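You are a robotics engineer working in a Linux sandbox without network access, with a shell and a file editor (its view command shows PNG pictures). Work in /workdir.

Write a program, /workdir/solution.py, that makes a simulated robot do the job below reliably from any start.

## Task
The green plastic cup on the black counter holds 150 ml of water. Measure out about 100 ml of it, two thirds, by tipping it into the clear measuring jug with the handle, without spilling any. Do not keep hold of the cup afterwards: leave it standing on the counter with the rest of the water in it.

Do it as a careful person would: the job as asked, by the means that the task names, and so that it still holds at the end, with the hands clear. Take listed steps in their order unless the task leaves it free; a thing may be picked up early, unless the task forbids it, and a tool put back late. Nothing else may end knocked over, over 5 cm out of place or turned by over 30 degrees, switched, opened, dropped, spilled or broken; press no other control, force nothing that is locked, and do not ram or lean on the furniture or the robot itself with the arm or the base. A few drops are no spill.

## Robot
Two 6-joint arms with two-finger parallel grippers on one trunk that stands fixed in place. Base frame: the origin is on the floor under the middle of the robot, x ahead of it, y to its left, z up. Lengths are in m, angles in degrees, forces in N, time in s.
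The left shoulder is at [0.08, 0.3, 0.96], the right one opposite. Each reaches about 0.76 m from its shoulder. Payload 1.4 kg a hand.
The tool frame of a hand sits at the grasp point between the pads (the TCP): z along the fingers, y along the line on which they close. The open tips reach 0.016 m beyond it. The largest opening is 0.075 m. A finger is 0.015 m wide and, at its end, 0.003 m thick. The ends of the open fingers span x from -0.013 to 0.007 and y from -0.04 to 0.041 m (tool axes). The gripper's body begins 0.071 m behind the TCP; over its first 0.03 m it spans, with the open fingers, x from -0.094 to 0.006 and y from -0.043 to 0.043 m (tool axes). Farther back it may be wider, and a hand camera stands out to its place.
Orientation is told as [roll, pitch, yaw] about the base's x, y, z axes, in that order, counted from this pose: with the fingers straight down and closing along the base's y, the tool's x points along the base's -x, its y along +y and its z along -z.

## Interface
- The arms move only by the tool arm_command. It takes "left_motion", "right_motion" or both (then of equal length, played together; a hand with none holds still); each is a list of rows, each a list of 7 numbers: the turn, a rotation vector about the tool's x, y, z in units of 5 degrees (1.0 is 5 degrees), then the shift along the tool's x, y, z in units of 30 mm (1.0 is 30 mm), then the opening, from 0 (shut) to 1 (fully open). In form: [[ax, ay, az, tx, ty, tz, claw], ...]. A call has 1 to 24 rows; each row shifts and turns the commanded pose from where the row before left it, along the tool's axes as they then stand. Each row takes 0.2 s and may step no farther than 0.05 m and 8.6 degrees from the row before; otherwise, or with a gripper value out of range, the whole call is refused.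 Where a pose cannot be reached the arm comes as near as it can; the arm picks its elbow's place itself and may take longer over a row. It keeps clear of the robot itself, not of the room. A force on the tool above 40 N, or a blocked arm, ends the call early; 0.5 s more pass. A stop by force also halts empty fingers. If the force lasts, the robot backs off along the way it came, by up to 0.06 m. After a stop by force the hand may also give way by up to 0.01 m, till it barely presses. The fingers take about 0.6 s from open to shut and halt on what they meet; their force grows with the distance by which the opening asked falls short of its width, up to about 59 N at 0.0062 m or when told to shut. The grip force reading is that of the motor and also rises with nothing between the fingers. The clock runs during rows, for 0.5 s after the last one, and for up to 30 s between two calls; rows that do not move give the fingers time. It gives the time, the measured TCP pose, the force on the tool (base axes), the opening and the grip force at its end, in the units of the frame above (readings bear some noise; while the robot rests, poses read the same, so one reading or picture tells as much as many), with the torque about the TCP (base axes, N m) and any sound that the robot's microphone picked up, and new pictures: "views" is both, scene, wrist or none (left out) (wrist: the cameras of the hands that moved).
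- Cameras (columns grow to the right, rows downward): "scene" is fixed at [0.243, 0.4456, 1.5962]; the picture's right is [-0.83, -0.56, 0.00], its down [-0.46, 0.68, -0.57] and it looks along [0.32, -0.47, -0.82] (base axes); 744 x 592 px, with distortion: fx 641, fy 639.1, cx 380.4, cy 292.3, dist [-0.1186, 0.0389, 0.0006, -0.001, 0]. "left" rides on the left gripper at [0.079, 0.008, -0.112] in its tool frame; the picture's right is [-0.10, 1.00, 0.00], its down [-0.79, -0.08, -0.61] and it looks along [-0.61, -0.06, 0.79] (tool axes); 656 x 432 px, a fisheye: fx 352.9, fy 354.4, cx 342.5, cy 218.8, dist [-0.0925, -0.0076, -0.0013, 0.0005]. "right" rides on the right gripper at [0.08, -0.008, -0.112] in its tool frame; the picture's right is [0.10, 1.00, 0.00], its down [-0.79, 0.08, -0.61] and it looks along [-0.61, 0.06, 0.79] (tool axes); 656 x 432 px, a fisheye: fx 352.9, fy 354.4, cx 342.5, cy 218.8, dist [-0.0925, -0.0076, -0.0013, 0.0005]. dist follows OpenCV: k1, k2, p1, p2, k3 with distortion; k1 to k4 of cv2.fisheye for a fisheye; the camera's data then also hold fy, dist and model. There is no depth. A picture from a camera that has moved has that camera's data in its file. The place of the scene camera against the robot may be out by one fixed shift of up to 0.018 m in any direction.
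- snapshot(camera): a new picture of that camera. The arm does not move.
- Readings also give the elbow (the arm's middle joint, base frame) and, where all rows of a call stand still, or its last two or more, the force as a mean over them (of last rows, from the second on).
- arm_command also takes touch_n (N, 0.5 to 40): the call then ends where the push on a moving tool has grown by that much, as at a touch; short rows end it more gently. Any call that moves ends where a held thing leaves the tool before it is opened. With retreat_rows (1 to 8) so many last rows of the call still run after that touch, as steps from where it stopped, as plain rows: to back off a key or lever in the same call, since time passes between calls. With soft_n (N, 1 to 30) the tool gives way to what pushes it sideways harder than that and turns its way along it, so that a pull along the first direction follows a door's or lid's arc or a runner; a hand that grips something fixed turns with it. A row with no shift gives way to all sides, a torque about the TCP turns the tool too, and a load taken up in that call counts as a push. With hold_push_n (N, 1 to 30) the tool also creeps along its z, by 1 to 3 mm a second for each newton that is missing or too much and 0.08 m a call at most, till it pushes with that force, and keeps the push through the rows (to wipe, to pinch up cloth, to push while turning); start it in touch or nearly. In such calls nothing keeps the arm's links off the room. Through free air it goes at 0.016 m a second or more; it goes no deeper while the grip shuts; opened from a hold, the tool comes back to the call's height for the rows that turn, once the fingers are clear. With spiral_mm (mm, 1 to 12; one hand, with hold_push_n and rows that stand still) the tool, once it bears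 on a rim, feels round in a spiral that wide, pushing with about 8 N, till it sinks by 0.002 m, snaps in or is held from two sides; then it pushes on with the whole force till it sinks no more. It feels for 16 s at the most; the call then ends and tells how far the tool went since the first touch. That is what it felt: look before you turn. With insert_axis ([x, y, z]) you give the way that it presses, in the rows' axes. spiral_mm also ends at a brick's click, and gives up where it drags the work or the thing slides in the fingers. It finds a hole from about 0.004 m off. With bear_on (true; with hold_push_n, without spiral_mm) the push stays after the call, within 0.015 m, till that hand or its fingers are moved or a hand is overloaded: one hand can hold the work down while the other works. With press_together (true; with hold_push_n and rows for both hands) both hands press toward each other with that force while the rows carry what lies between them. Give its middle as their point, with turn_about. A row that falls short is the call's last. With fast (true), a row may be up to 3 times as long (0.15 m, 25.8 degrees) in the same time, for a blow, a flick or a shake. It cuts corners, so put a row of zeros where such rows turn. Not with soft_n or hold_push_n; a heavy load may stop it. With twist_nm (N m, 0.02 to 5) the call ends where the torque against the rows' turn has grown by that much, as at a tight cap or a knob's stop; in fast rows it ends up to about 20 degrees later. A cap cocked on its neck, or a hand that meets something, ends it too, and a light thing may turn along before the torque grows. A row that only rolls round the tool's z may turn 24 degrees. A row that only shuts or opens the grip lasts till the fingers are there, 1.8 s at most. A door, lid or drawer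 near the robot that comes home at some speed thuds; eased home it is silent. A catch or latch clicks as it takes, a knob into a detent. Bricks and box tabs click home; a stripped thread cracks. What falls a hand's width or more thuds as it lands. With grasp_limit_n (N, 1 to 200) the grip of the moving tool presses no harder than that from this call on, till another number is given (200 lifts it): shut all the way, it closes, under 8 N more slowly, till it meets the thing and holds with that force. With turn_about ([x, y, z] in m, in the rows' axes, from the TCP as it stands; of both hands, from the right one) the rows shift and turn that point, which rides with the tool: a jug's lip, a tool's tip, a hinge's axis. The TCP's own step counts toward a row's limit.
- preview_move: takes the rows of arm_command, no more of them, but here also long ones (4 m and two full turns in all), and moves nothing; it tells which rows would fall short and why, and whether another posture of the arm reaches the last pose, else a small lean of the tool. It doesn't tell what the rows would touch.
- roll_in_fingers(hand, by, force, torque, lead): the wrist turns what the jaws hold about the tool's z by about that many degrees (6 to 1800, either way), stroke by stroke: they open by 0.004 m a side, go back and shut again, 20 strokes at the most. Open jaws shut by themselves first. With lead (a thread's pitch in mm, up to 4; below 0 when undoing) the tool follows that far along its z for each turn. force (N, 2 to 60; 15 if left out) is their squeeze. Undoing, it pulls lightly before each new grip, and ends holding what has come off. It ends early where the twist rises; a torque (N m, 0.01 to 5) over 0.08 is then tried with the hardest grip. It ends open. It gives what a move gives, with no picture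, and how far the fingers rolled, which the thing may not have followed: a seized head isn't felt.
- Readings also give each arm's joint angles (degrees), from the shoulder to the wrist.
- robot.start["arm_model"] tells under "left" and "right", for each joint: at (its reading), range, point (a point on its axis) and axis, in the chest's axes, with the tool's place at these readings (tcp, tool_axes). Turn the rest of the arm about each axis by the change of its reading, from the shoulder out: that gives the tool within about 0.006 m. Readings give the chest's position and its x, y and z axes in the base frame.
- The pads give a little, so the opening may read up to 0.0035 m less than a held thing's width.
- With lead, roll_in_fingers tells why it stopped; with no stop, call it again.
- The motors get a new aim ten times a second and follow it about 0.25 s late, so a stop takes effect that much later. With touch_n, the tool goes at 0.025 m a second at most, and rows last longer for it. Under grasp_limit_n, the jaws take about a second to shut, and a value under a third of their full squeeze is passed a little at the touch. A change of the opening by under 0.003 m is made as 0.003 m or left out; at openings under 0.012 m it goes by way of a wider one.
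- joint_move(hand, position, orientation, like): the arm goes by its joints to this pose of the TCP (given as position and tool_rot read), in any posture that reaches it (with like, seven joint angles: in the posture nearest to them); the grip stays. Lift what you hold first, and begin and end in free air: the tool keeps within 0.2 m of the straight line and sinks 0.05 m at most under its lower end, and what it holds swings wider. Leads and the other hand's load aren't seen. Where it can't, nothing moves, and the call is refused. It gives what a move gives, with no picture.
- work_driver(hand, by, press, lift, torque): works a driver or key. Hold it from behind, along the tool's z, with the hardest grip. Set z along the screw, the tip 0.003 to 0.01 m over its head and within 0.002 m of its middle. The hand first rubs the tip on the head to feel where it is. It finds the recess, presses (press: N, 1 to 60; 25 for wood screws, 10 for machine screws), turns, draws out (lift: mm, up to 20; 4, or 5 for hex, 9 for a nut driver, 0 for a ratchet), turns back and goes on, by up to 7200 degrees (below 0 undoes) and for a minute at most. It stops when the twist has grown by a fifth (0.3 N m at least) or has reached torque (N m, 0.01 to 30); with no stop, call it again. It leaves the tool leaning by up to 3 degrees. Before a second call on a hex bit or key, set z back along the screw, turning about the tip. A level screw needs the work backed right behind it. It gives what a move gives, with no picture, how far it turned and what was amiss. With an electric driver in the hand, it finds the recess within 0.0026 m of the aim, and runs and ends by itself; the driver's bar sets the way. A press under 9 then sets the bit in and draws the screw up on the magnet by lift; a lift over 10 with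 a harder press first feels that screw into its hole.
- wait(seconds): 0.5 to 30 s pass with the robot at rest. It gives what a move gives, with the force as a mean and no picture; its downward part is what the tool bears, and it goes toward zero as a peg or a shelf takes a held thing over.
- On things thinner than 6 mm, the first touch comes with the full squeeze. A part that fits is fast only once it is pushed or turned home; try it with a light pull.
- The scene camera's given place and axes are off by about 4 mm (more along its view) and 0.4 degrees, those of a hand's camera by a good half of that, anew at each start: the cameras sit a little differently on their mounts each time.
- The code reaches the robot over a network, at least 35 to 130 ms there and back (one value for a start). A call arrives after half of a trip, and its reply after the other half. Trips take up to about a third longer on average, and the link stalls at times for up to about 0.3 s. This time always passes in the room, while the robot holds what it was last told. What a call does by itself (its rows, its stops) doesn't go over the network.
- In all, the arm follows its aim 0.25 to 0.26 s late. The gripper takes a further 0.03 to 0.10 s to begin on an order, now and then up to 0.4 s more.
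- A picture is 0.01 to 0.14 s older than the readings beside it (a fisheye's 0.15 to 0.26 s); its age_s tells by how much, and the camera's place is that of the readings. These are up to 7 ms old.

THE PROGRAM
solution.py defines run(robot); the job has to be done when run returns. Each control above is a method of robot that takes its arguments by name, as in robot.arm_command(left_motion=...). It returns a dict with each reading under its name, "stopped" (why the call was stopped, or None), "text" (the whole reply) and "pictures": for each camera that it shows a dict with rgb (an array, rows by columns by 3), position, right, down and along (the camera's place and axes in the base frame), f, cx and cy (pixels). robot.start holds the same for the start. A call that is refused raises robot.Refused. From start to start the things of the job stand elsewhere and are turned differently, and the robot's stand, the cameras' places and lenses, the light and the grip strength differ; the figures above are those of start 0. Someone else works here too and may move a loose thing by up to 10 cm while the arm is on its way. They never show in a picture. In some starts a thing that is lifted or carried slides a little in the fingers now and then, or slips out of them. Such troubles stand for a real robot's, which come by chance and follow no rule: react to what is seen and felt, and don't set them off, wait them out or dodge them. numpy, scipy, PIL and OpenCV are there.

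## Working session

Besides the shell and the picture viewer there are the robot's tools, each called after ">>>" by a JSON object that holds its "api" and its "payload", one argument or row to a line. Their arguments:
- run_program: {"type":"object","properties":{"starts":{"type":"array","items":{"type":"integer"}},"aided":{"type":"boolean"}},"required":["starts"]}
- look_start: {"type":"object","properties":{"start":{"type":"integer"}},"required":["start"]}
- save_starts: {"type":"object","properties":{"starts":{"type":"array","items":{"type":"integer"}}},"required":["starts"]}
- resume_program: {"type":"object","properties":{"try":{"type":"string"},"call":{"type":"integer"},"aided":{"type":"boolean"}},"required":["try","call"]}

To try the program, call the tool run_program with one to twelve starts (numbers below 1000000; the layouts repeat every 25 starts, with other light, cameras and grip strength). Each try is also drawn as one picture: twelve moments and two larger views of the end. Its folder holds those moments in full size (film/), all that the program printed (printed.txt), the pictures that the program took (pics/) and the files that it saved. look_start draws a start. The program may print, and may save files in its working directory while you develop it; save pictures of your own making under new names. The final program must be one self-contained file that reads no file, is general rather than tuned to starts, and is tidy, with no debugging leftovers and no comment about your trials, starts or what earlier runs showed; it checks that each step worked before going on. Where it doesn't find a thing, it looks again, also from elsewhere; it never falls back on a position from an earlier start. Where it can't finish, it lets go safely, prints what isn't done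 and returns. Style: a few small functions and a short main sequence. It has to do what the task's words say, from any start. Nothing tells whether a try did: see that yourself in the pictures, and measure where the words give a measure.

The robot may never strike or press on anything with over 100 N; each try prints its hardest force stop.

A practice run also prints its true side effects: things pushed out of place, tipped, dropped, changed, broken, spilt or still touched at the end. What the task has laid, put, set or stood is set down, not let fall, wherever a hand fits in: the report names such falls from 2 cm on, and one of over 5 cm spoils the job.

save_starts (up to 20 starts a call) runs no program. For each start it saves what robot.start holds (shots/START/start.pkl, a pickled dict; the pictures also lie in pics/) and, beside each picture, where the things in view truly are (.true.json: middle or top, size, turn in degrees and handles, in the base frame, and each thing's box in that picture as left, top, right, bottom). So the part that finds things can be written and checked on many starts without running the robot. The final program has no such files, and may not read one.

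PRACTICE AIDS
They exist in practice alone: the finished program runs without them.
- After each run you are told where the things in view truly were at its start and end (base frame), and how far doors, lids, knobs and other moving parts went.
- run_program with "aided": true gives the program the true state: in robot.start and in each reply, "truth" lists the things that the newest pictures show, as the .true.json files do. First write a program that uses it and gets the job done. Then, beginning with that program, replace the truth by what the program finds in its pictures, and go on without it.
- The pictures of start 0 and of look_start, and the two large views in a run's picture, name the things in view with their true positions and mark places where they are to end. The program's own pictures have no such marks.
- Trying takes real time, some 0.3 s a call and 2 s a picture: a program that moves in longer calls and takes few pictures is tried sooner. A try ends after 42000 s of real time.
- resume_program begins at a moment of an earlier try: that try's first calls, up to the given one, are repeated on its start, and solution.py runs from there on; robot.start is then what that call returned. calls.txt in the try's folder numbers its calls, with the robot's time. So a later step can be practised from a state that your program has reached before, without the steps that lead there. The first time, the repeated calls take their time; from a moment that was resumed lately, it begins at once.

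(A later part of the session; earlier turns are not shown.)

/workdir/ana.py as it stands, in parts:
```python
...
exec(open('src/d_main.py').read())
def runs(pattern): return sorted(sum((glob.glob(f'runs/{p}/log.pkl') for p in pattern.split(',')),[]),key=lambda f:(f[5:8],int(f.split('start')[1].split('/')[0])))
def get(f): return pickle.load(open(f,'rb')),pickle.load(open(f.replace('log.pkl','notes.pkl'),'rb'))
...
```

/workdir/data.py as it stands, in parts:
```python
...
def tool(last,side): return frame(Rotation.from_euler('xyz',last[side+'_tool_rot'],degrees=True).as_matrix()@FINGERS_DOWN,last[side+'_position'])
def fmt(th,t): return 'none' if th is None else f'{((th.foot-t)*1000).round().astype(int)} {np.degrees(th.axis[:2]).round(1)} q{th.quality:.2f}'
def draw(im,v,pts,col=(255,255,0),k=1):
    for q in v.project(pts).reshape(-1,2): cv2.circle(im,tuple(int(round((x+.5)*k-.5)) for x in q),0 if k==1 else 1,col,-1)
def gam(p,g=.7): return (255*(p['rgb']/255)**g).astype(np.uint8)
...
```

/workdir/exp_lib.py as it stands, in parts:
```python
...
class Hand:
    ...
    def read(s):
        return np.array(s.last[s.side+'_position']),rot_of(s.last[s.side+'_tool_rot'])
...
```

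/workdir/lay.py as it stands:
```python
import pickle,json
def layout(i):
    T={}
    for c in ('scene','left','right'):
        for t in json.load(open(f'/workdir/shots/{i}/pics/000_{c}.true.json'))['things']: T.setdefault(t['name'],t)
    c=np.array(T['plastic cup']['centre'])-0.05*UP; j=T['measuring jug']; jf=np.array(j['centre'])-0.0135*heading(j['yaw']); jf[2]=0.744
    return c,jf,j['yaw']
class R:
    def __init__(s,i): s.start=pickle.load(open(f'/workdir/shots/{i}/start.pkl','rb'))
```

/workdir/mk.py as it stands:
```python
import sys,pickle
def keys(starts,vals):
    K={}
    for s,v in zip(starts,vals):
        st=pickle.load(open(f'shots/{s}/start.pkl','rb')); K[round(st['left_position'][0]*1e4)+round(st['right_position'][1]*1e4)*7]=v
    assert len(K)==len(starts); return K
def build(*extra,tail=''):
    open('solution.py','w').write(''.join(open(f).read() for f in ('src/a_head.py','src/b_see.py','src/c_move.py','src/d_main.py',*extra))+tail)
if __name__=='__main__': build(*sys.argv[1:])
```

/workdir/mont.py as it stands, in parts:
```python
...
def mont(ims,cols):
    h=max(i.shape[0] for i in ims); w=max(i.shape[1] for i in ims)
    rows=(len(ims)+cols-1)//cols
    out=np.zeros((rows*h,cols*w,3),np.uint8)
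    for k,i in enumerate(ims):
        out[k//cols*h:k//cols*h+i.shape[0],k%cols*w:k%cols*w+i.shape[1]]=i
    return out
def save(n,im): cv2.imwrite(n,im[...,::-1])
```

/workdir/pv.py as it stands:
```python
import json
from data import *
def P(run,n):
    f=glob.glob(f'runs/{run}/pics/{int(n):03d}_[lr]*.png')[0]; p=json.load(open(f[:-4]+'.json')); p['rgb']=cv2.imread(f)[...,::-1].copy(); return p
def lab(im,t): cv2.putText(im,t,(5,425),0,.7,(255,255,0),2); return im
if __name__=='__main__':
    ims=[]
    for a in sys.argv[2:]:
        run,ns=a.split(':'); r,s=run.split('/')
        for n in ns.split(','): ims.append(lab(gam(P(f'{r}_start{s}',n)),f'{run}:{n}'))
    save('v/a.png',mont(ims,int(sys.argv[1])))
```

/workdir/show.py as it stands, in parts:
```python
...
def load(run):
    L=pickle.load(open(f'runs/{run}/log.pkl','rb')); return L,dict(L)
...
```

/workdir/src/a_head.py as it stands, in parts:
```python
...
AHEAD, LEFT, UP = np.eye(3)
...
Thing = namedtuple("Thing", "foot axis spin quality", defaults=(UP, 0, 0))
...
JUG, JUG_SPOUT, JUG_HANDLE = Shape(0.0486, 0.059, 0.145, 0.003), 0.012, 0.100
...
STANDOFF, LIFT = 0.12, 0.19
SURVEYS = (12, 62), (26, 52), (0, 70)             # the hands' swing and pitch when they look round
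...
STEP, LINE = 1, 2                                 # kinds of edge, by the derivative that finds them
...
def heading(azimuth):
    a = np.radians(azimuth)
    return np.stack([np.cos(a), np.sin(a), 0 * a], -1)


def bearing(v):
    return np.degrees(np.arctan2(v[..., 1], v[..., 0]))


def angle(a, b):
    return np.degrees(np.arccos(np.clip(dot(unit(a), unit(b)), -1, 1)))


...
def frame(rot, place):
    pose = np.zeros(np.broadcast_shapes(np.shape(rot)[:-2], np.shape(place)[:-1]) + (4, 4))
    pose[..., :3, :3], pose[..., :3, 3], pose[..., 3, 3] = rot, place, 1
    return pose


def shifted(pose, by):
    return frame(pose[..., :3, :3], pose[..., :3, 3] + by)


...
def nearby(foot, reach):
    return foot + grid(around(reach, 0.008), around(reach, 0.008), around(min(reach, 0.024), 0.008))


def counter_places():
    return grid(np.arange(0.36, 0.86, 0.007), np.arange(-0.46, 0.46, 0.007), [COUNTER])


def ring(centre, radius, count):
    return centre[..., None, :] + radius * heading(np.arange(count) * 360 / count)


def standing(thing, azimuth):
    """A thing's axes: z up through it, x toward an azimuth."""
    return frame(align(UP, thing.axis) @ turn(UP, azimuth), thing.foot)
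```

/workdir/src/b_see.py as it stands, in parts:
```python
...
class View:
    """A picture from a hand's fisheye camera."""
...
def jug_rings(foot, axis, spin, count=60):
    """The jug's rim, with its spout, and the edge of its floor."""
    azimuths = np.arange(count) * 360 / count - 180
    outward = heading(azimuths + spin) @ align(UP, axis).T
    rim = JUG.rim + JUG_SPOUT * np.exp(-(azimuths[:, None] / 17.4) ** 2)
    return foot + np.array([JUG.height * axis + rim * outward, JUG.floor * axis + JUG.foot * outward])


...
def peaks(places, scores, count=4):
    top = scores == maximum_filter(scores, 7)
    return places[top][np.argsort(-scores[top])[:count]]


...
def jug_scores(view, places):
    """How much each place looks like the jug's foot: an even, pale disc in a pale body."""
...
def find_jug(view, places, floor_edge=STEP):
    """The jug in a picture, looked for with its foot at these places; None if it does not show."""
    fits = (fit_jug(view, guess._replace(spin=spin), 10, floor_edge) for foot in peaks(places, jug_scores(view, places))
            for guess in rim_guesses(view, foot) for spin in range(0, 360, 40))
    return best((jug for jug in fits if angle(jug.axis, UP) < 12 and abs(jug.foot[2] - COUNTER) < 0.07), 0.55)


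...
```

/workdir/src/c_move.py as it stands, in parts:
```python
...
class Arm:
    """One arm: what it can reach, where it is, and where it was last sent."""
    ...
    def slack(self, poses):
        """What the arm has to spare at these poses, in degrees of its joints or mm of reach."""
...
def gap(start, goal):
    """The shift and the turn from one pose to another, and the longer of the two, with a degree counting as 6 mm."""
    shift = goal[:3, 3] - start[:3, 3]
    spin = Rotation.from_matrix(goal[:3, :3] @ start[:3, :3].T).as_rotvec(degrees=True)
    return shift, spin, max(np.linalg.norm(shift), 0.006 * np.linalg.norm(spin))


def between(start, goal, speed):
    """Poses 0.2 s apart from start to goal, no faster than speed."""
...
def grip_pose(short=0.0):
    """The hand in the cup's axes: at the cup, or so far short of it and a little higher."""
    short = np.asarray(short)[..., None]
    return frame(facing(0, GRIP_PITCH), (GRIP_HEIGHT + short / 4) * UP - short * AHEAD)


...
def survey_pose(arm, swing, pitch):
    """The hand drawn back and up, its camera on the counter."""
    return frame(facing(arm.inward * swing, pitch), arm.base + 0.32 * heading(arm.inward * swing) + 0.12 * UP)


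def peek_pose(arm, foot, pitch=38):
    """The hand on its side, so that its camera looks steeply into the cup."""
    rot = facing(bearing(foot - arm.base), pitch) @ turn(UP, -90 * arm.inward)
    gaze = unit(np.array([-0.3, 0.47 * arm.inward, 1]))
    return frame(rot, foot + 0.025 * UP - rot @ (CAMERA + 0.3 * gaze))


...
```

View /workdir/v/a.png

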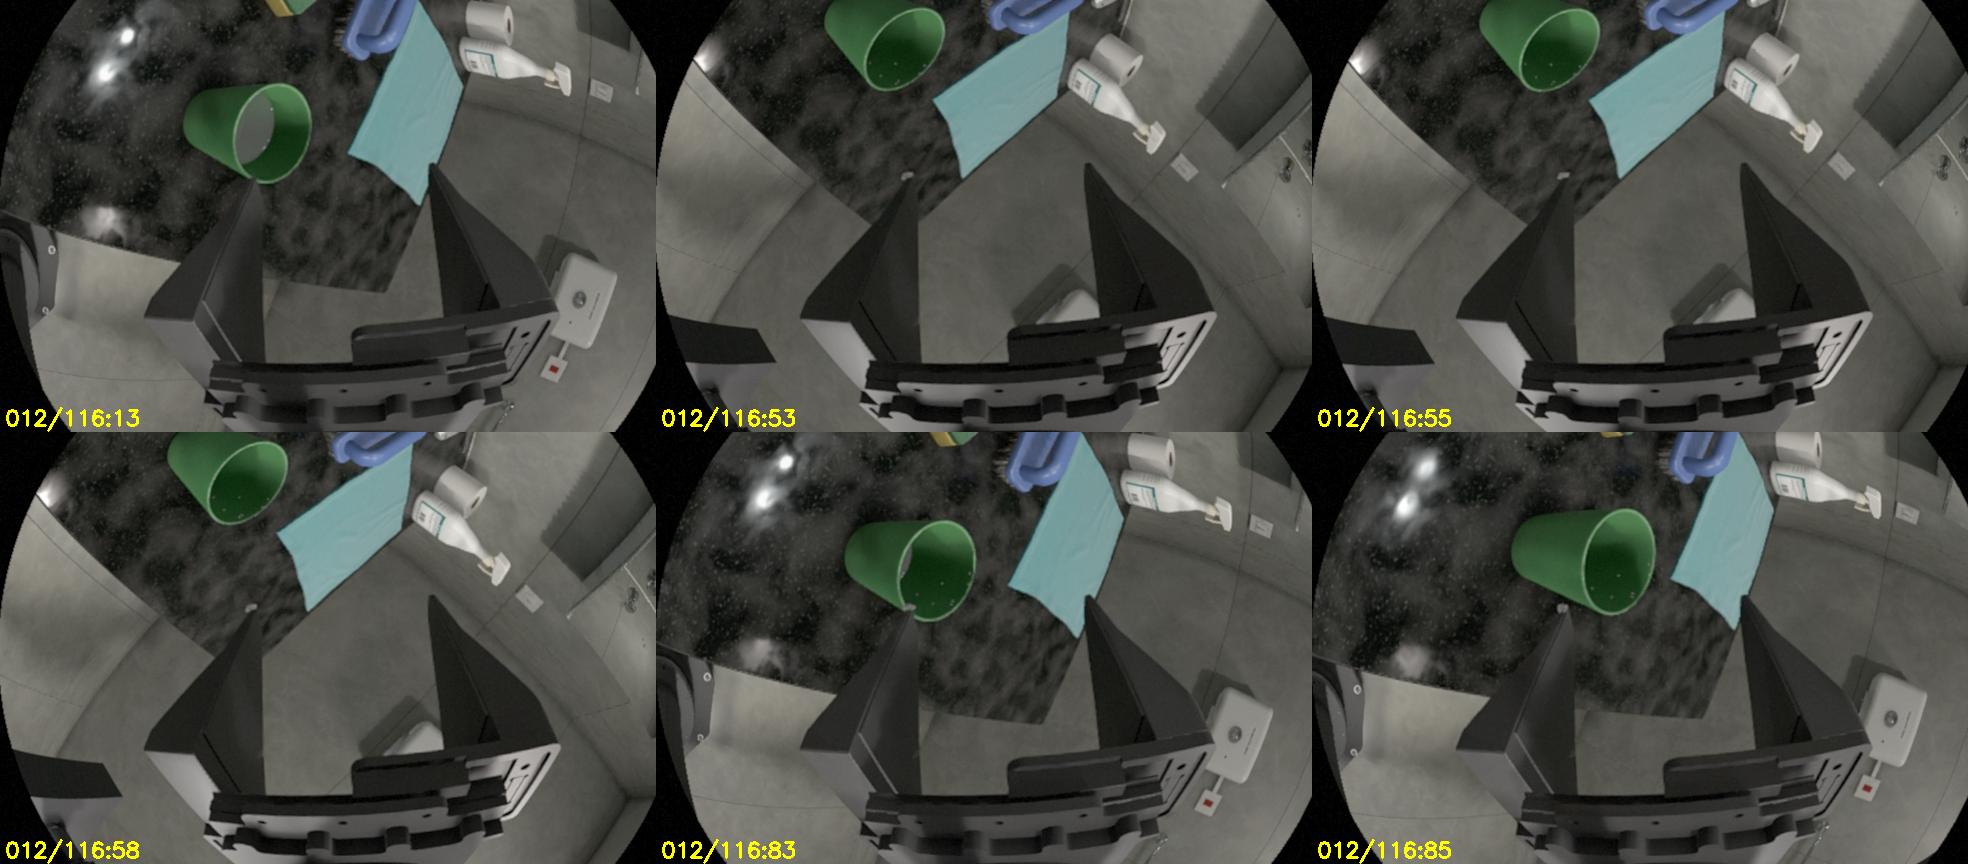

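View /workdir/v/b.png

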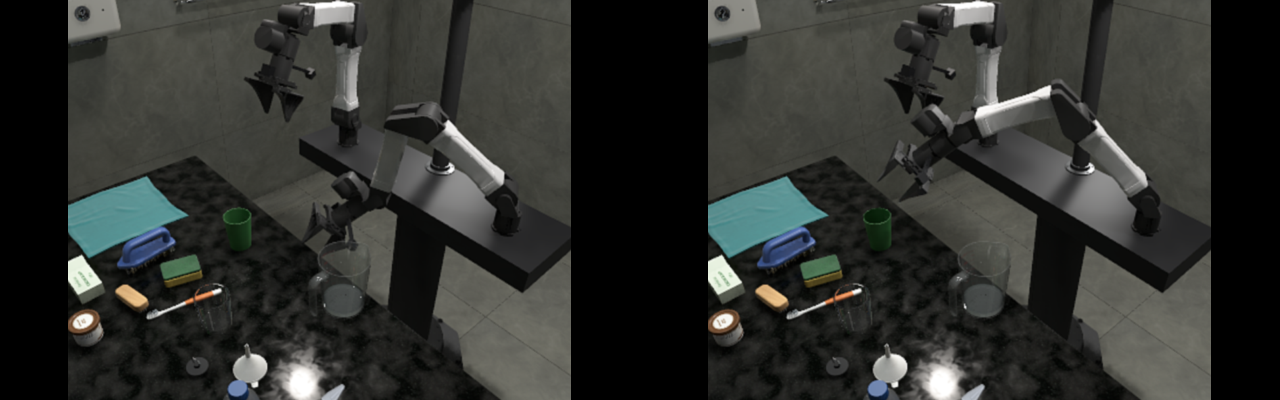

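```bash
cd /workdir && cat >> pv.py <<'E'
def cam_in_tool(side):
    st=pickle.load(open('shots/0/start.pkl','rb')); p=st['pictures'][side]
    return np.linalg.inv(tool(st,side))@frame(np.array([p[k] for k in('right','down','along')]).T,p['position'])
def tool_of(p,side): return frame(Rotation.from_matrix(np.array([p[k] for k in('right','down','along')]).T).as_matrix(),p['position'])@np.linalg.inv(cam_in_tool(side))
class R0: start=pickle.load(open('shots/0/start.pkl','rb'))
E
cat > t33.py <<'E'
from pv import *
arm=Arm(R0,'left'); c=np.array([.546,-.2,.744])
for n in (13,16,18,20,25,29,32,38,53,55,58,63,68,75,80,83,85,87):
    p=P('012_start116',n); T=tool_of(p,'left'); v=View(p)
    s,sp,_=gap(T,peek_pose(arm,c)); d=c+.025*UP-v.eye
    print(n,T[:3,3].round(3),'az %.0f pitch %.0f'%(bearing(T[:3,2]),angle(T[:3,2],UP)-90),'slack %.0f'%arm.slack(T),'to peek',(s*1000).round(),sp.round(),'elev %.0f'%(angle(d,UP)-90))
pl=standing(Thing(c),bearing(c-arm.base))@grip_pose()
back=shifted(pl,STANDOFF*(UP/4-heading(bearing(pl[:3,2])))); up=shifted(back,LIFT*UP)
print('letgo',arm.slack(back),arm.slack(up),up[:3,3])
for pitch in (32,38,42): print(pitch,peek_pose(arm,c,pitch)[:3,3].round(3),arm.slack(peek_pose(arm,c,pitch)))
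print('up->peek',arm.slack(between(up,peek_pose(arm,c),.2)).round())
print('survey->peek',arm.slack(between(survey_pose(arm,12,62),peek_pose(arm,c),.2)).round())
print('survey2->peek',arm.slack(between(survey_pose(arm,26,52),peek_pose(arm,c),.2)).round())
print(np.array(R0.start['arm_model']['left']['range']))
E
python t33.py
```

```text
13 [ 0.512 -0.156  0.968] az -44 pitch 37 slack 23 to peek [  4. -15.  -9.] [ 1.  1. -1.] elev 59
16 [ 0.461 -0.113  0.827] az -46 pitch 29 slack 53 to peek [ 55. -58. 132.] [ 57. -49. -50.] elev 10
18 [ 0.504 -0.163  0.816] az -45 pitch 26 slack 57 to peek [ 12.  -7. 142.] [ 60. -47. -48.] elev 7
20 [ 0.527 -0.19   0.816] az -45 pitch 26 slack 57 to peek [-11.  19. 142.] [ 60. -47. -48.] elev 9
25 [ 0.499 -0.164  0.959] az -45 pitch 32 slack 48 to peek [17. -6. -1.] [ 55. -49. -52.] elev 43
29 [0.474 0.241 1.016] az -12 pitch 44 slack 54 to peek [  42. -412.  -58.] [ 30. -23. -63.] elev 27
32 [0.473 0.201 0.977] az -6 pitch 39 slack 47 to peek [  43. -372.  -18.] [ 25. -14. -61.] elev 26
38 [ 0.544 -0.207  0.9  ] az -46 pitch 29 slack 17 to peek [-28.  36.  58.] [ 57. -49. -49.] elev 41
53 [ 0.496 -0.158  1.004] az -48 pitch 33 slack 47 to peek [ 19. -12. -46.] [ 23. -18. -18.] elev 54
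55 [ 0.496 -0.158  1.004] az -48 pitch 33 slack 47 to peek [ 19. -12. -45.] [ 22. -17. -18.] elev 55
58 [ 0.496 -0.158  1.004] az -48 pitch 33 slack 47 to peek [ 19. -12. -45.] [ 22. -17. -18.] elev 55
63 [ 0.127 -0.03   1.004] az -12 pitch 60 slack 8 to peek [ 388. -141.  -45.] [ 44. -46. -95.] elev 27
68 [ 0.127 -0.028  1.002] az -12 pitch 60 slack 8 to peek [ 389. -143.  -44.] [ 44. -46. -95.] elev 27
75 [0.374 0.232 1.08 ] az -11 pitch 62 slack 11 to peek [ 141. -402. -121.] [ 45. -48. -99.] elev 34
80 [0.375 0.233 1.082] az -11 pitch 62 slack 11 to peek [ 141. -403. -123.] [  46.  -48. -100.] elev 34
83 [ 0.514 -0.156  0.961] az -45 pitch 37 slack 24 to peek [  1. -15.  -3.] [ 1.  0. -1.] elev 58
85 [ 0.499 -0.151  0.939] az -46 pitch 34 slack 23 to peek [ 16. -20.  20.] [ 3.  3. -0.] elev 54
87 [ 0.52  -0.174  0.974] az -46 pitch 40 slack 23 to peek [ -5.   3. -16.] [-1. -1. -0.] elev 64
letgo 54.14861829960248 69.40945392434483 [ 0.46235182 -0.11395941  1.012     ]
32 [ 0.502 -0.157  0.953] 22.786591568287534
38 [ 0.515 -0.171  0.958] 23.054327050952637
42 [ 0.525 -0.18   0.961] 17.797214932803396
up->peek [69. 69. 68. 67. 65. 64. 62. 61. 59. 54. 48. 42. 36. 29. 25. 23.]
survey->peek [13. 15. 20. 24. 28. 32. 36. 40. 44. 48. 52. 55. 58. 53. 47. 41. 35. 29.
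 25. 23.]
survey2->peek [25. 28. 32. 36. 40. 44. 48. 51. 54. 57. 59. 54. 48. 42. 36. 29. 25. 23.]
[[-148.  173.]
 [ -88.  118.]
 [   0.    0.]
 [   2.  175.]
 [ -88.   88.]
 [   2.  178.]
 [-118.  118.]]
```

```bash
cd /workdir && cp solution.py sol_012.py && cp -r src src_v4 && cat > exp7.py <<'E'

def run(robot):
    print(robot.start['text'][:1500]); print(list(robot.start))
    print('=====')
    st=robot.start
    def show(r): print(r['stopped'],'|',r['text'].split('\ntime')[0][:900]); print(r['left_position'],r['left_tool_rot'],r['left_joint angles'],r['left_wrist_force']); print('--')
    z=[0,0,0,0,0,0,1]
    show(robot.arm_command(left_motion=[z]*2))
    show(robot.arm_command(left_motion=[[0,0,1,0,0,0,1]]*4))
    show(robot.arm_command(left_motion=[z]*2))
    show(robot.arm_command(left_motion=[[0,0,-1,0,0,0,1]]*4))
    show(robot.arm_command(right_motion=[[0,0,0,0,-1,0,1]]*4))
    show(robot.arm_command(left_motion=[z]*2))
    show(robot.arm_command(left_motion=[[0,0,0,0,0,0.5,1]]*2+[[0,0,0,1,0,0.5,1]]*12))
    show(robot.arm_command(left_motion=[z]*2))
    show(robot.arm_command(left_motion=[[0,0,0,-1,0,-0.5,1]]*2))
E
python mk.py exp7.py; python - <<'E'
import pickle,glob,re,collections
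C=collections.Counter()
for f in glob.glob('/workdir/runs/0*/log.pkl'):
    for t,r in pickle.load(open(f,'rb')):
        if isinstance(r,dict) and 'text' in r and t!='start':
            for l in r['text'].split('\n'):
                if not re.match(r'(left_|right_|chest|time:)',l): C[re.sub(r'[-\d.]+','#',l)[:260]]+=1
for k,v in C.most_common(25): print(v,k)
E
```

```text
579 taken
507 right joints allow a turn about the tool's z of: [#, #]
395 left joints allow a turn about the tool's z of: [#, #]
1 left hand out of reach, approached as far as the arm can: row # (row #: joint # at its end (# is at the shoulder); short by # m and # degrees)
```

>>> {"api": "resume_program", "payload": {
  "try": "runs/012_start116",
  "call": 41
}}

```text
start 116: the program ran to its end; ended at 91 s after 9 calls; force stops 1, the hardest at 45 N; side effects: none; picture: runs/013_start116/film.png
truly, at the start (base frame, m): plastic cup middle [0.548, -0.197, 0.794], turned -77.0 degrees; measuring jug middle [0.488, 0.148, 0.816], turned 3.0 degrees; spare pump head middle [0.722, 0.399, 0.895], slid to -0.0 (shut 0.0, open 0.011); spare pump middle [0.73, 0.4, 0.813], turned -82.0 degrees; clear spare bottle middle [0.73, 0.4, 0.805], turned -82.0 degrees; sponge middle [0.73, -0.19, 0.76]; scrubbing brush middle [0.777, -0.3, 0.786], turned 5.0 degrees; funnel middle [0.75, 0.17, 0.783], turned 70.0 degrees; toothbrush middle [0.77, -0.09, 0.752], turned -10.0 degrees; blue refill cap middle [0.84, 0.3, 0.91], turned -98.0 degrees; soap refill bottle middle [0.84, 0.3, 0.83], turned -98.0 degrees
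truly, at the end (base frame, m): plastic cup middle [0.546, -0.2, 0.794], turned -74.0 degrees; measuring jug middle [0.488, 0.148, 0.816], turned 3.0 degrees; sponge middle [0.73, -0.19, 0.76]; toothbrush middle [0.77, -0.09, 0.752], turned -10.0 degrees; tumbler middle [0.74, 0.01, 0.79], turned -90.0 degrees; scrubbing brush middle [0.777, -0.3, 0.786], turned 5.0 degrees; nail brush middle [0.87, -0.17, 0.761], turned -75.0 degrees; funnel middle [0.75, 0.17, 0.783], turned 70.0 degrees; rubber basin plug middle [0.835, 0.095, 0.763], turned -70.0 degrees; lid middle [0.99, -0.14, 0.792], turned -90.0 degrees; body butter jar middle [0.99, -0.14, 0.769], turned -90.0 degrees; empty soap carton middle [0.946, -0.315, 0.768], turned -86.0 degrees; left cleaning cupboard door middle [0.484, -0.201, 0.399], turned to 0.0 degrees (shut 0.0, open 108.0)
truly, parts that move: spare pump head slides from 0 (shut) to 11 (open) mm: -0 at the start, -0 to -0 on the way, -0 at the end; left cleaning cupboard door turns from 0 (shut) to 108 (open) degrees: 0 at the start, 0 to 0 on the way, 0 at the end; second vanity unit drawer slides from 0 (shut) to 415 (open) mm: 0 at the start, 0 to 0 on the way, 0 at the end
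_torque: [-0.05, 0.0, 0.0]
right_width: 0.075
right_grasp_force: 0.0
right_joint angles: [-11.7, 3.1, 0.0, 79.1, 70.9, 79.4, -20.7]
right_elbow: [0.094, -0.3071, 1.2241]
left joints allow a turn about the tool's z of: [70.0, -160.0]
chest position: [-0.0, 0.0001, 0.96]
chest axes: [[1.0, 0.0, 0.0], [0.0, 1.0, 0.0], [0.0, 0.0, 1.0]]
stops so far: 1, the hardest at 45 N
stopped in row 11 (left hand): the force on the tool passed its limit at 45 N (the readings are from aft
[0.6008, -0.0921, 0.7914] [42.1, -42.0, -102.1] [35.9, 65.5, 0.0, 65.5, -6.9, 79.4, -43.7] [1.2, -1.2, 0.4]
--
None | time: 90.2
left_position: [0.6007, -0.0923, 0.7913]
left_tool_rot: [42.1, -42.0, -102.1]
left_wrist_force: [0.6, -1.5, -0.3]
left_mean force: [1.67, -0.91, 0.03]
left_wrist_torque: [0.0, 0.02, 0.01]
left_width: 0.075
left_grasp_force: 0.0
left_joint angles: [35.9, 65.5, 0.0, 65.5, -6.9, 79.4, -43.8]
left_elbow: [0.2707, 0.147, 1.0691]
right_position: [0.397, -0.3541, 1.0835]
right_tool_rot: [-0.4, -28.8, 11.7]
right_wrist_force: [-0.3, -0.6, 0.6]
right_mean force: [0.07, 0.02, 0.16]
right_wrist_torque: [-0.01, -0.02, -0.01]
right_width: 0.075
right_grasp_force: 0.0
right_joint angles: [-11.7, 3.1, 0.0, 79.0, 70.9, 79.4, -20.7]
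right_elbow: [0.094, -0.3071, 1.2241]
left joints allow a turn about the tool's z of: [70.0, -160.0]
chest position: [-0.0, 0.0001, 0.96]
chest axes: [[1.0, 0.0, 0.0], [0.0, 1.0, 0.0], [0.0, 0.0, 1.0]]
stops so far: 1, the hardest at 45 N
[0.6007, -0.0923, 0.7913] [42.1, -42.0, -102.1] [35.9, 65.5, 0.0, 65.5, -6.9, 79.4, -43.8] [0.6, -1.5, -0.3]
--
None | time: 91.2
left_position: [0.5757, -0.1149, 0.8376]
left_tool_rot: [41.5, -41.7, -101.9]
left_wrist_force: [7.6, -6.0, -2.7]
left_wrist_torque: [-0.04, -0.1, -0.09]
left_width: 0.075
left_grasp_force: 0.1
left_joint angles: [39.4, 58.9, 0.0, 66.8, -1.4, 82.1, -42.0]
left_elbow: [0.2499, 0.1439, 1.0961]
right_position: [0.397, -0.3541, 1.0835]
right_tool_rot: [-0.4, -28.8, 11.7]
right_wrist_force: [0.7, -0.6, 0.5]
right_wrist_torque: [0.03, 0.03, -0.02]
right_width: 0.075
right_grasp_force: 0.1
right_joint angles: [-11.7, 3.1, 0.0, 79.1, 70.9, 79.4, -20.7]
right_elbow: [0.094, -0.3071, 1.2241]
left joints allow a turn about the tool's z of: [70.0, -160.0]
chest position: [-0.0, 0.0001, 0.96]
chest axes: [[1.0, 0.0, 0.0], [0.0, 1.0, 0.0], [0.0, 0.0, 1.0]]
stops so far: 1, the hardest at 45 N
[0.5757, -0.1149, 0.8376] [41.5, -41.7, -101.9] [39.4, 58.9, 0.0, 66.8, -1.4, 82.1, -42.0] [7.6, -6.0, -2.7]
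--
```

```bash
cd /workdir && grep -vE '^(left_|right_|chest|left joints allow|right joints allow)' runs/013_start116/printed.txt | cut -c1-700
```

```text
time: 80.0
left hand out of reach, approached as far as the arm can: row 11 (row 11: the arm would meet the other arm; short by 0.006 m and 6.0 degrees)
['stopped', 'text', 'time', 'left_position', 'left_tool_rot', 'left_wrist_force', 'left_wrist_torque', 'left_width', 'left_grasp_force', 'left_joint angles', 'left_elbow', 'left hand out of reach, approached as far as the arm can', 'right_position', 'right_tool_rot', 'right_wrist_force', 'right_wrist_torque', 'right_width', 'right_grasp_force', 'right_joint angles', 'right_elbow', "left joints allow a turn about the tool's z of", 'chest position', 'chest axes', 'pictures', 'arm_model']
=====
None | time: 81.0
[0.4954, -0.158, 1.0043] [51.1, -28.6, -117.3] [50.0, 41.0, 0.0, 63.1, 19.5, 91.3, -54.1] [-3.3, 5.8, -1.2]
--
None | time: 81.8
left hand out of reach, approached as far as the arm can: row 1 (row 1: the arm would meet the other arm; short by 0.0 m and 3.0 degrees)
[0.4962, -0.1591, 1.0059] [52.0, -27.2, -118.5] [50.2, 41.0, 0.0, 63.1, 19.2, 91.7, -55.8] [1.6, -0.8, 1.2]
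--
None | time: 82.8
[0.4961, -0.1592, 1.0057] [52.0, -27.2, -118.5] [50.2, 41.0, 0.0, 63.1, 19.2, 91.7, -55.8] [0.9, -0.8, 1.1]
--
None | time: 84.2
[0.4928, -0.1602, 1.0053] [42.9, -41.5, -102.7] [49.4, 42.4, 0.0, 58.8, 22.1, 91.0, -36.9] [-3.0, 1.8, -0.6]
--
None | time: 85.5
[0.4929, -0.1601, 1.0052] [42.9, -41.5, -102.7] [49.4, 42.4, 0.0, 58.8, 22.1, 91.0, -36.9] [-3.8, 3.4, -0.8]
--
None | time: 86.5
[0.4929, -0.1601, 1.0052] [42.9, -41.5, -102.7] [49.4, 42.4, 0.0, 58.8, 22.1, 91.0, -36.9] [-3.4, 3.5, -0.9]
--
stopped in row 11 (left hand): the force on the tool passed its limit at 45 N (the readings are from after the stop); the commanded pose is now the measured one | time: 89.2
stops so far: 1, the hardest at 45 N
stopped in row 11 (left hand): the force on the tool passed its limit at 45 N (the readings are from aft
[0.6008, -0.0921, 0.7914] [42.1, -42.0, -102.1] [35.9, 65.5, 0.0, 65.5, -6.9, 79.4, -43.7] [1.2, -1.2, 0.4]
--
None | time: 90.2
stops so far: 1, the hardest at 45 N
[0.6007, -0.0923, 0.7913] [42.1, -42.0, -102.1] [35.9, 65.5, 0.0, 65.5, -6.9, 79.4, -43.8] [0.6, -1.5, -0.3]
--
None | time: 91.2
stops so far: 1, the hardest at 45 N
[0.5757, -0.1149, 0.8376] [41.5, -41.7, -101.9] [39.4, 58.9, 0.0, 66.8, -1.4, 82.1, -42.0] [7.6, -6.0, -2.7]
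--
```

```bash
cd /workdir && python pv.py 3 012/110:29,38,47,93,96 012/114:29,38,47,97 012/121:36,80,83 
```

```text
(no output)
```

View /workdir/v/a.png

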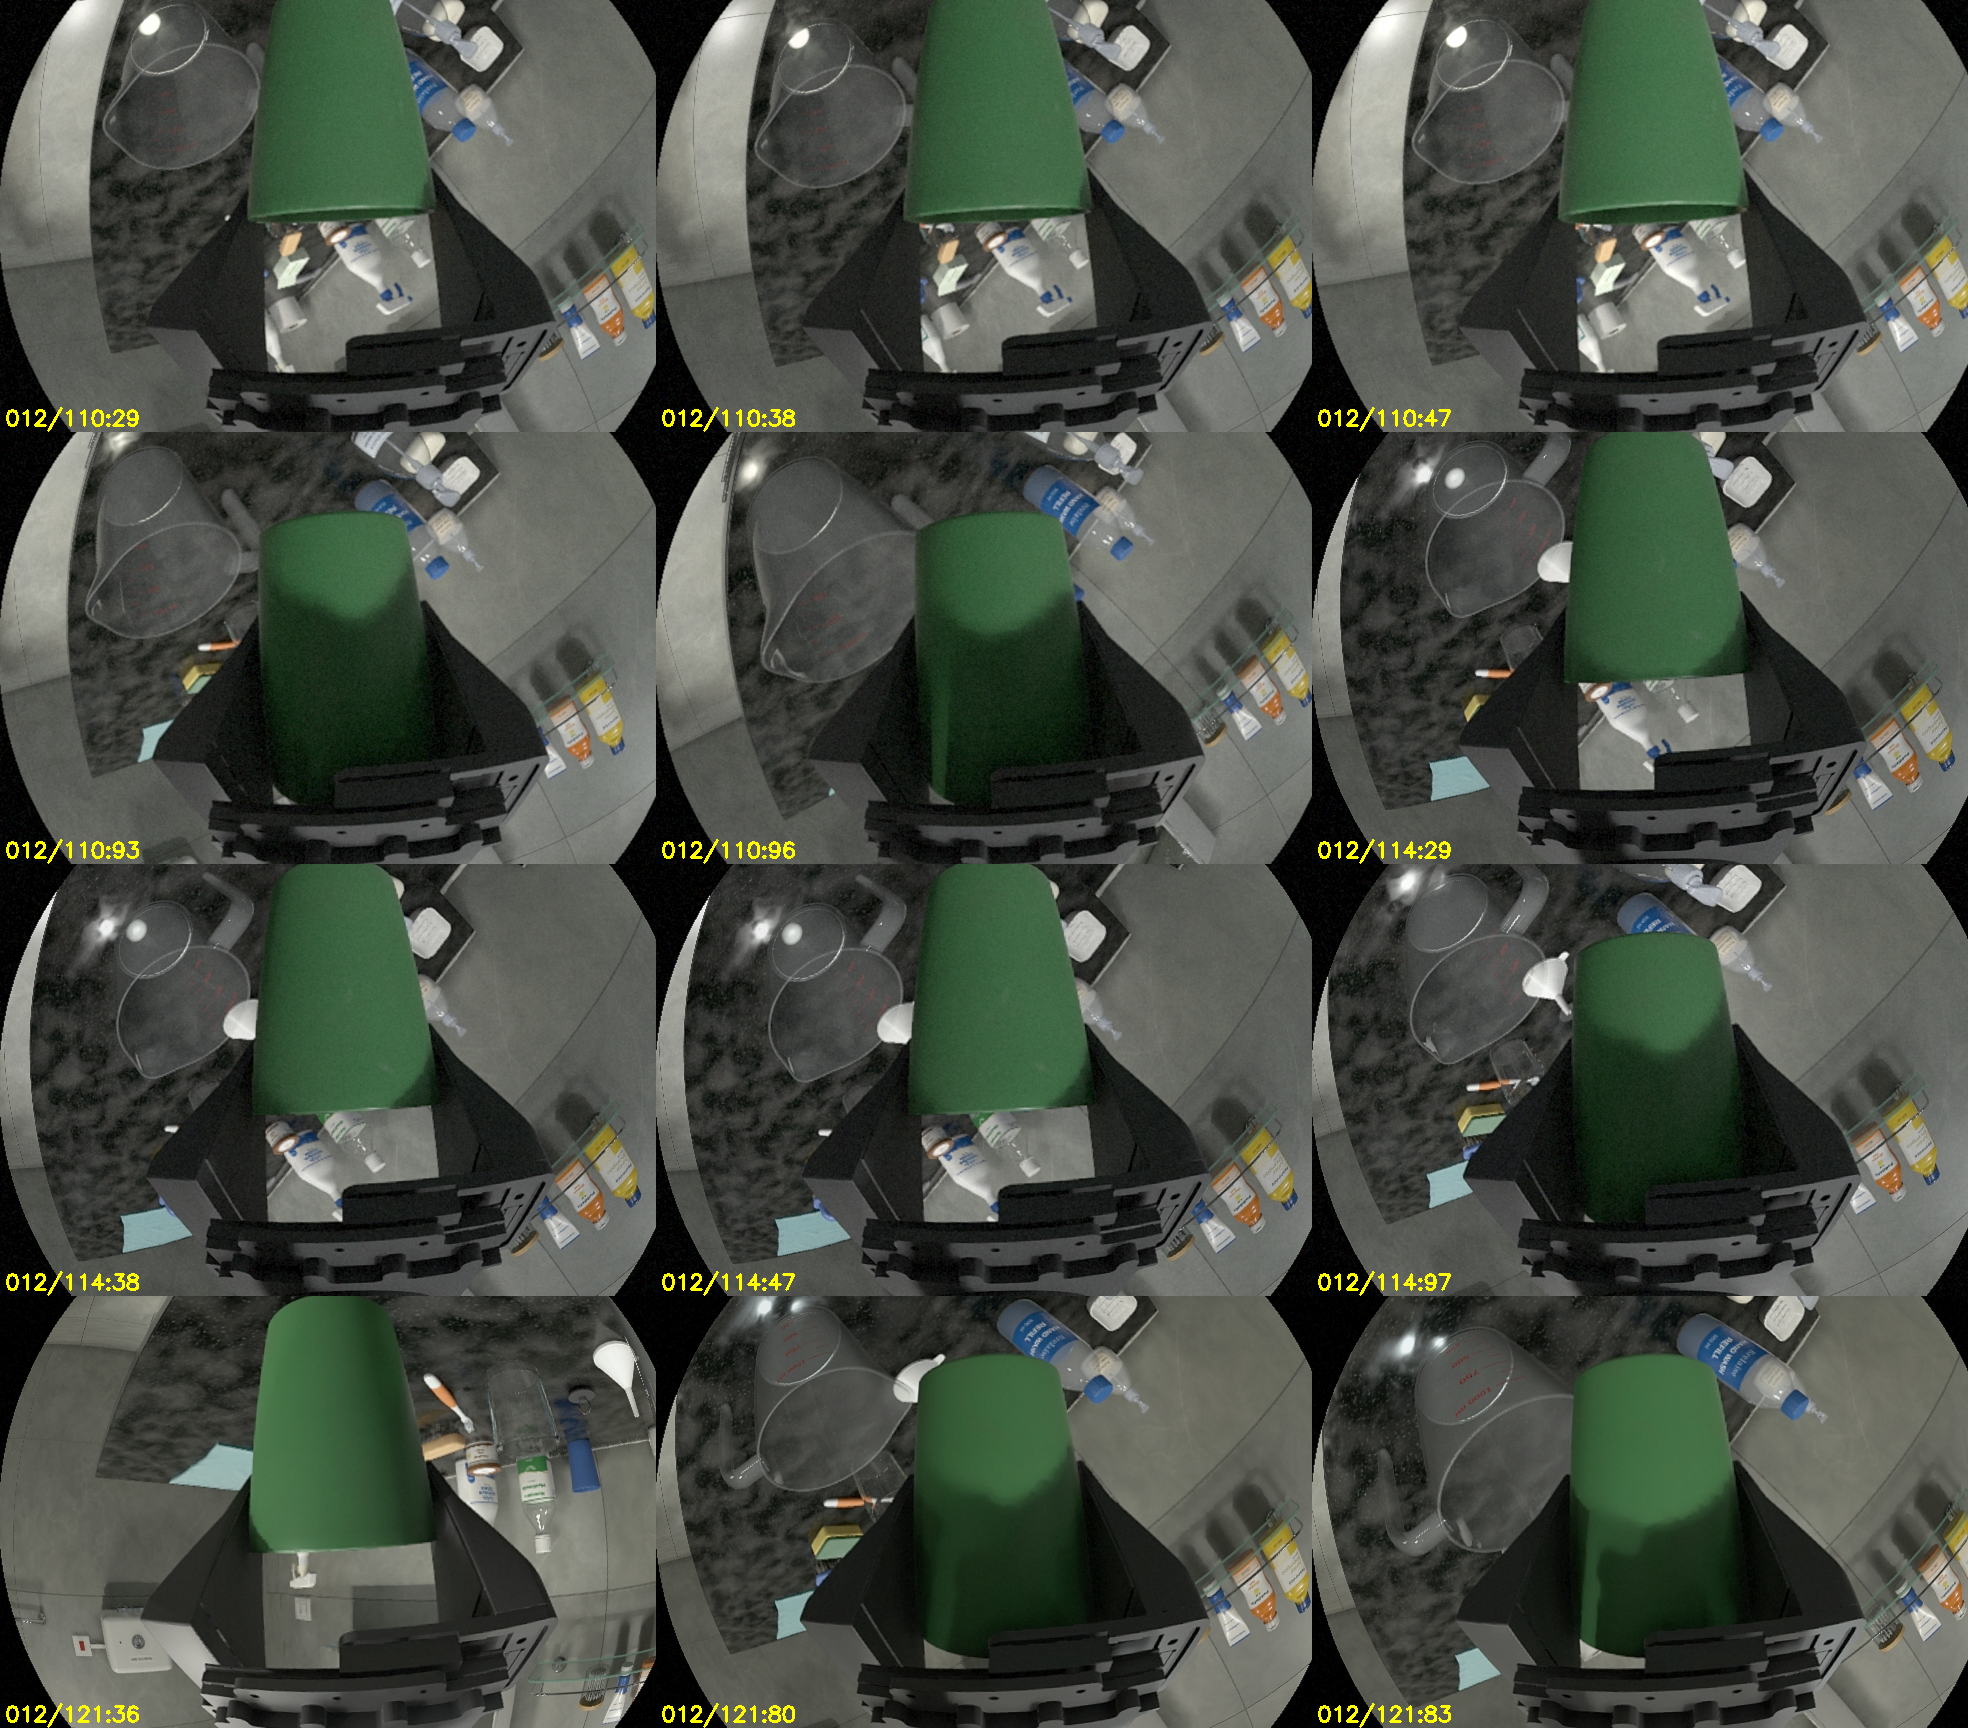

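```bash
cd /workdir && cat > jset.py <<'E'
from pv import *
import os
exec(open('lay.py').read().split('class R')[0])
def allpics(pattern):
    """(name, side, picture, kind, true jug foot, true cup foot at start)"""
    for d in sorted(sum((glob.glob(f'runs/{p}') for p in pattern.split(',')),[]),key=lambda f:(f[5:8],int(f.split('start')[1]))):
        s=int(d.split('start')[1]); c,j,yaw=layout(s%25)
        for f in sorted(glob.glob(d+'/pics/*_[lr]*.png')):
            if '000_' in f or not os.path.exists(f[:-4]+'.json'): continue
            side=f.split('_')[-1][:-4]; p=json.load(open(f[:-4]+'.json')); T=tool_of(p,side); a=ARMS[side]
            roll=abs(90-angle(T[:3,1],UP)); dj=np.linalg.norm((T[:3,3]-j)[:2])
            if min(gap(T,survey_pose(a,*sv))[2] for sv in SURVEYS)<.04: kind='survey'
            elif dj<.16 and 15<roll<48 and T[2,3]>.92 and np.linalg.norm((T[:3,3]-c)[:2])>.085: kind='near'
            elif roll>48: kind='peek'
            else: kind='other'
            yield d[5:].replace('_start','/')+':'+f.split('/')[-1][:3],side,p,f,kind,j,c,T
ARMS={s:Arm(R0,s) for s in('left','right')}
def rgb(p,f): return dict(p,rgb=cv2.imread(f)[...,::-1].copy())
E
cat > t34.py <<'E'
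from jset import *
import collections
print(collections.Counter((n[:3],k) for n,s,p,f,k,j,c,T in allpics('009*,010*,011*,012*')))
ims=[]
for n,s,p,f,k,j,c,T in allpics('012_start121'):
    if n[-3:] in ('007','010','013','016','114','117','139','149','159'):
        v=View(rgb(p,f)); im=gam(rgb(p,f)); pl=counter_places() if k=='survey' else nearby(j,.12)
        pk=peaks(pl,jug_scores(v,pl)); th=find_jug(v,pl,STEP if k=='survey' else LINE)
        print(n,k,((pk-j)*1000).round().astype(int).tolist(),fmt(th,j))
        for q in pk: draw(im,v,ring(q,JUG.foot,40),(255,0,0))
        if th: draw(im,v,jug_rings(*th[:3]))
        ims.append(lab(im,n))
save('v/a.png',mont(ims,3))
E
time python t34.py
```

```text
Counter({('012', 'survey'): 135, ('009', 'other'): 120, ('010', 'other'): 106, ('012', 'other'): 101, ('010', 'survey'): 68, ('011', 'other'): 56, ('011', 'survey'): 48, ('012', 'near'): 40, ('012', 'peek'): 35, ('011', 'peek'): 25, ('009', 'survey'): 24, ('009', 'near'): 21, ('011', 'near'): 20, ('010', 'peek'): 16, ('010', 'near'): 16, ('009', 'peek'): 12})
012/121:007 survey [[-55, -40, 0], [-34, -194, 0], [43, 23, 0], [43, 58, 0]] [  -9 -186  -21] [2.9 1.5] q0.62
012/121:010 survey [[36, -19, 0], [106, -61, 0], [155, -47, 0], [-258, -544, 0]] [16 -9 15] [-2.1  2.5] q0.70
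012/121:013 survey [[-41, -40, 0], [-76, -544, 0], [57, 37, 0], [-76, -355, 0]] none
012/121:016 survey [[29, -26, 0], [92, -47, 0], [134, -75, 0], [-41, 114, 0]] [  9 -17  12] [-1.5  3.2] q0.72
012/121:114 survey [[-48, -40, 0], [36, 51, 0], [43, 23, 0], [-125, 51, 0]] none
012/121:117 survey [[22, -12, 0], [64, -26, 0], [162, -40, 0], [-251, -551, 0]] [15 -8 16] [-1.6  2.4] q0.62
012/121:139 near [[120, 64, 0], [120, -88, -8], [32, -40, 24], [104, -72, 24]] none
012/121:149 near [[16, -32, 8], [64, -56, 8], [120, 80, 8], [40, -120, -24]] none
012/121:159 near [[24, -40, 0], [112, -96, 0], [112, 72, 16], [-112, -96, -24]] none
real	1m1.002s
user	0m57.555s
sys	0m1.328s
```

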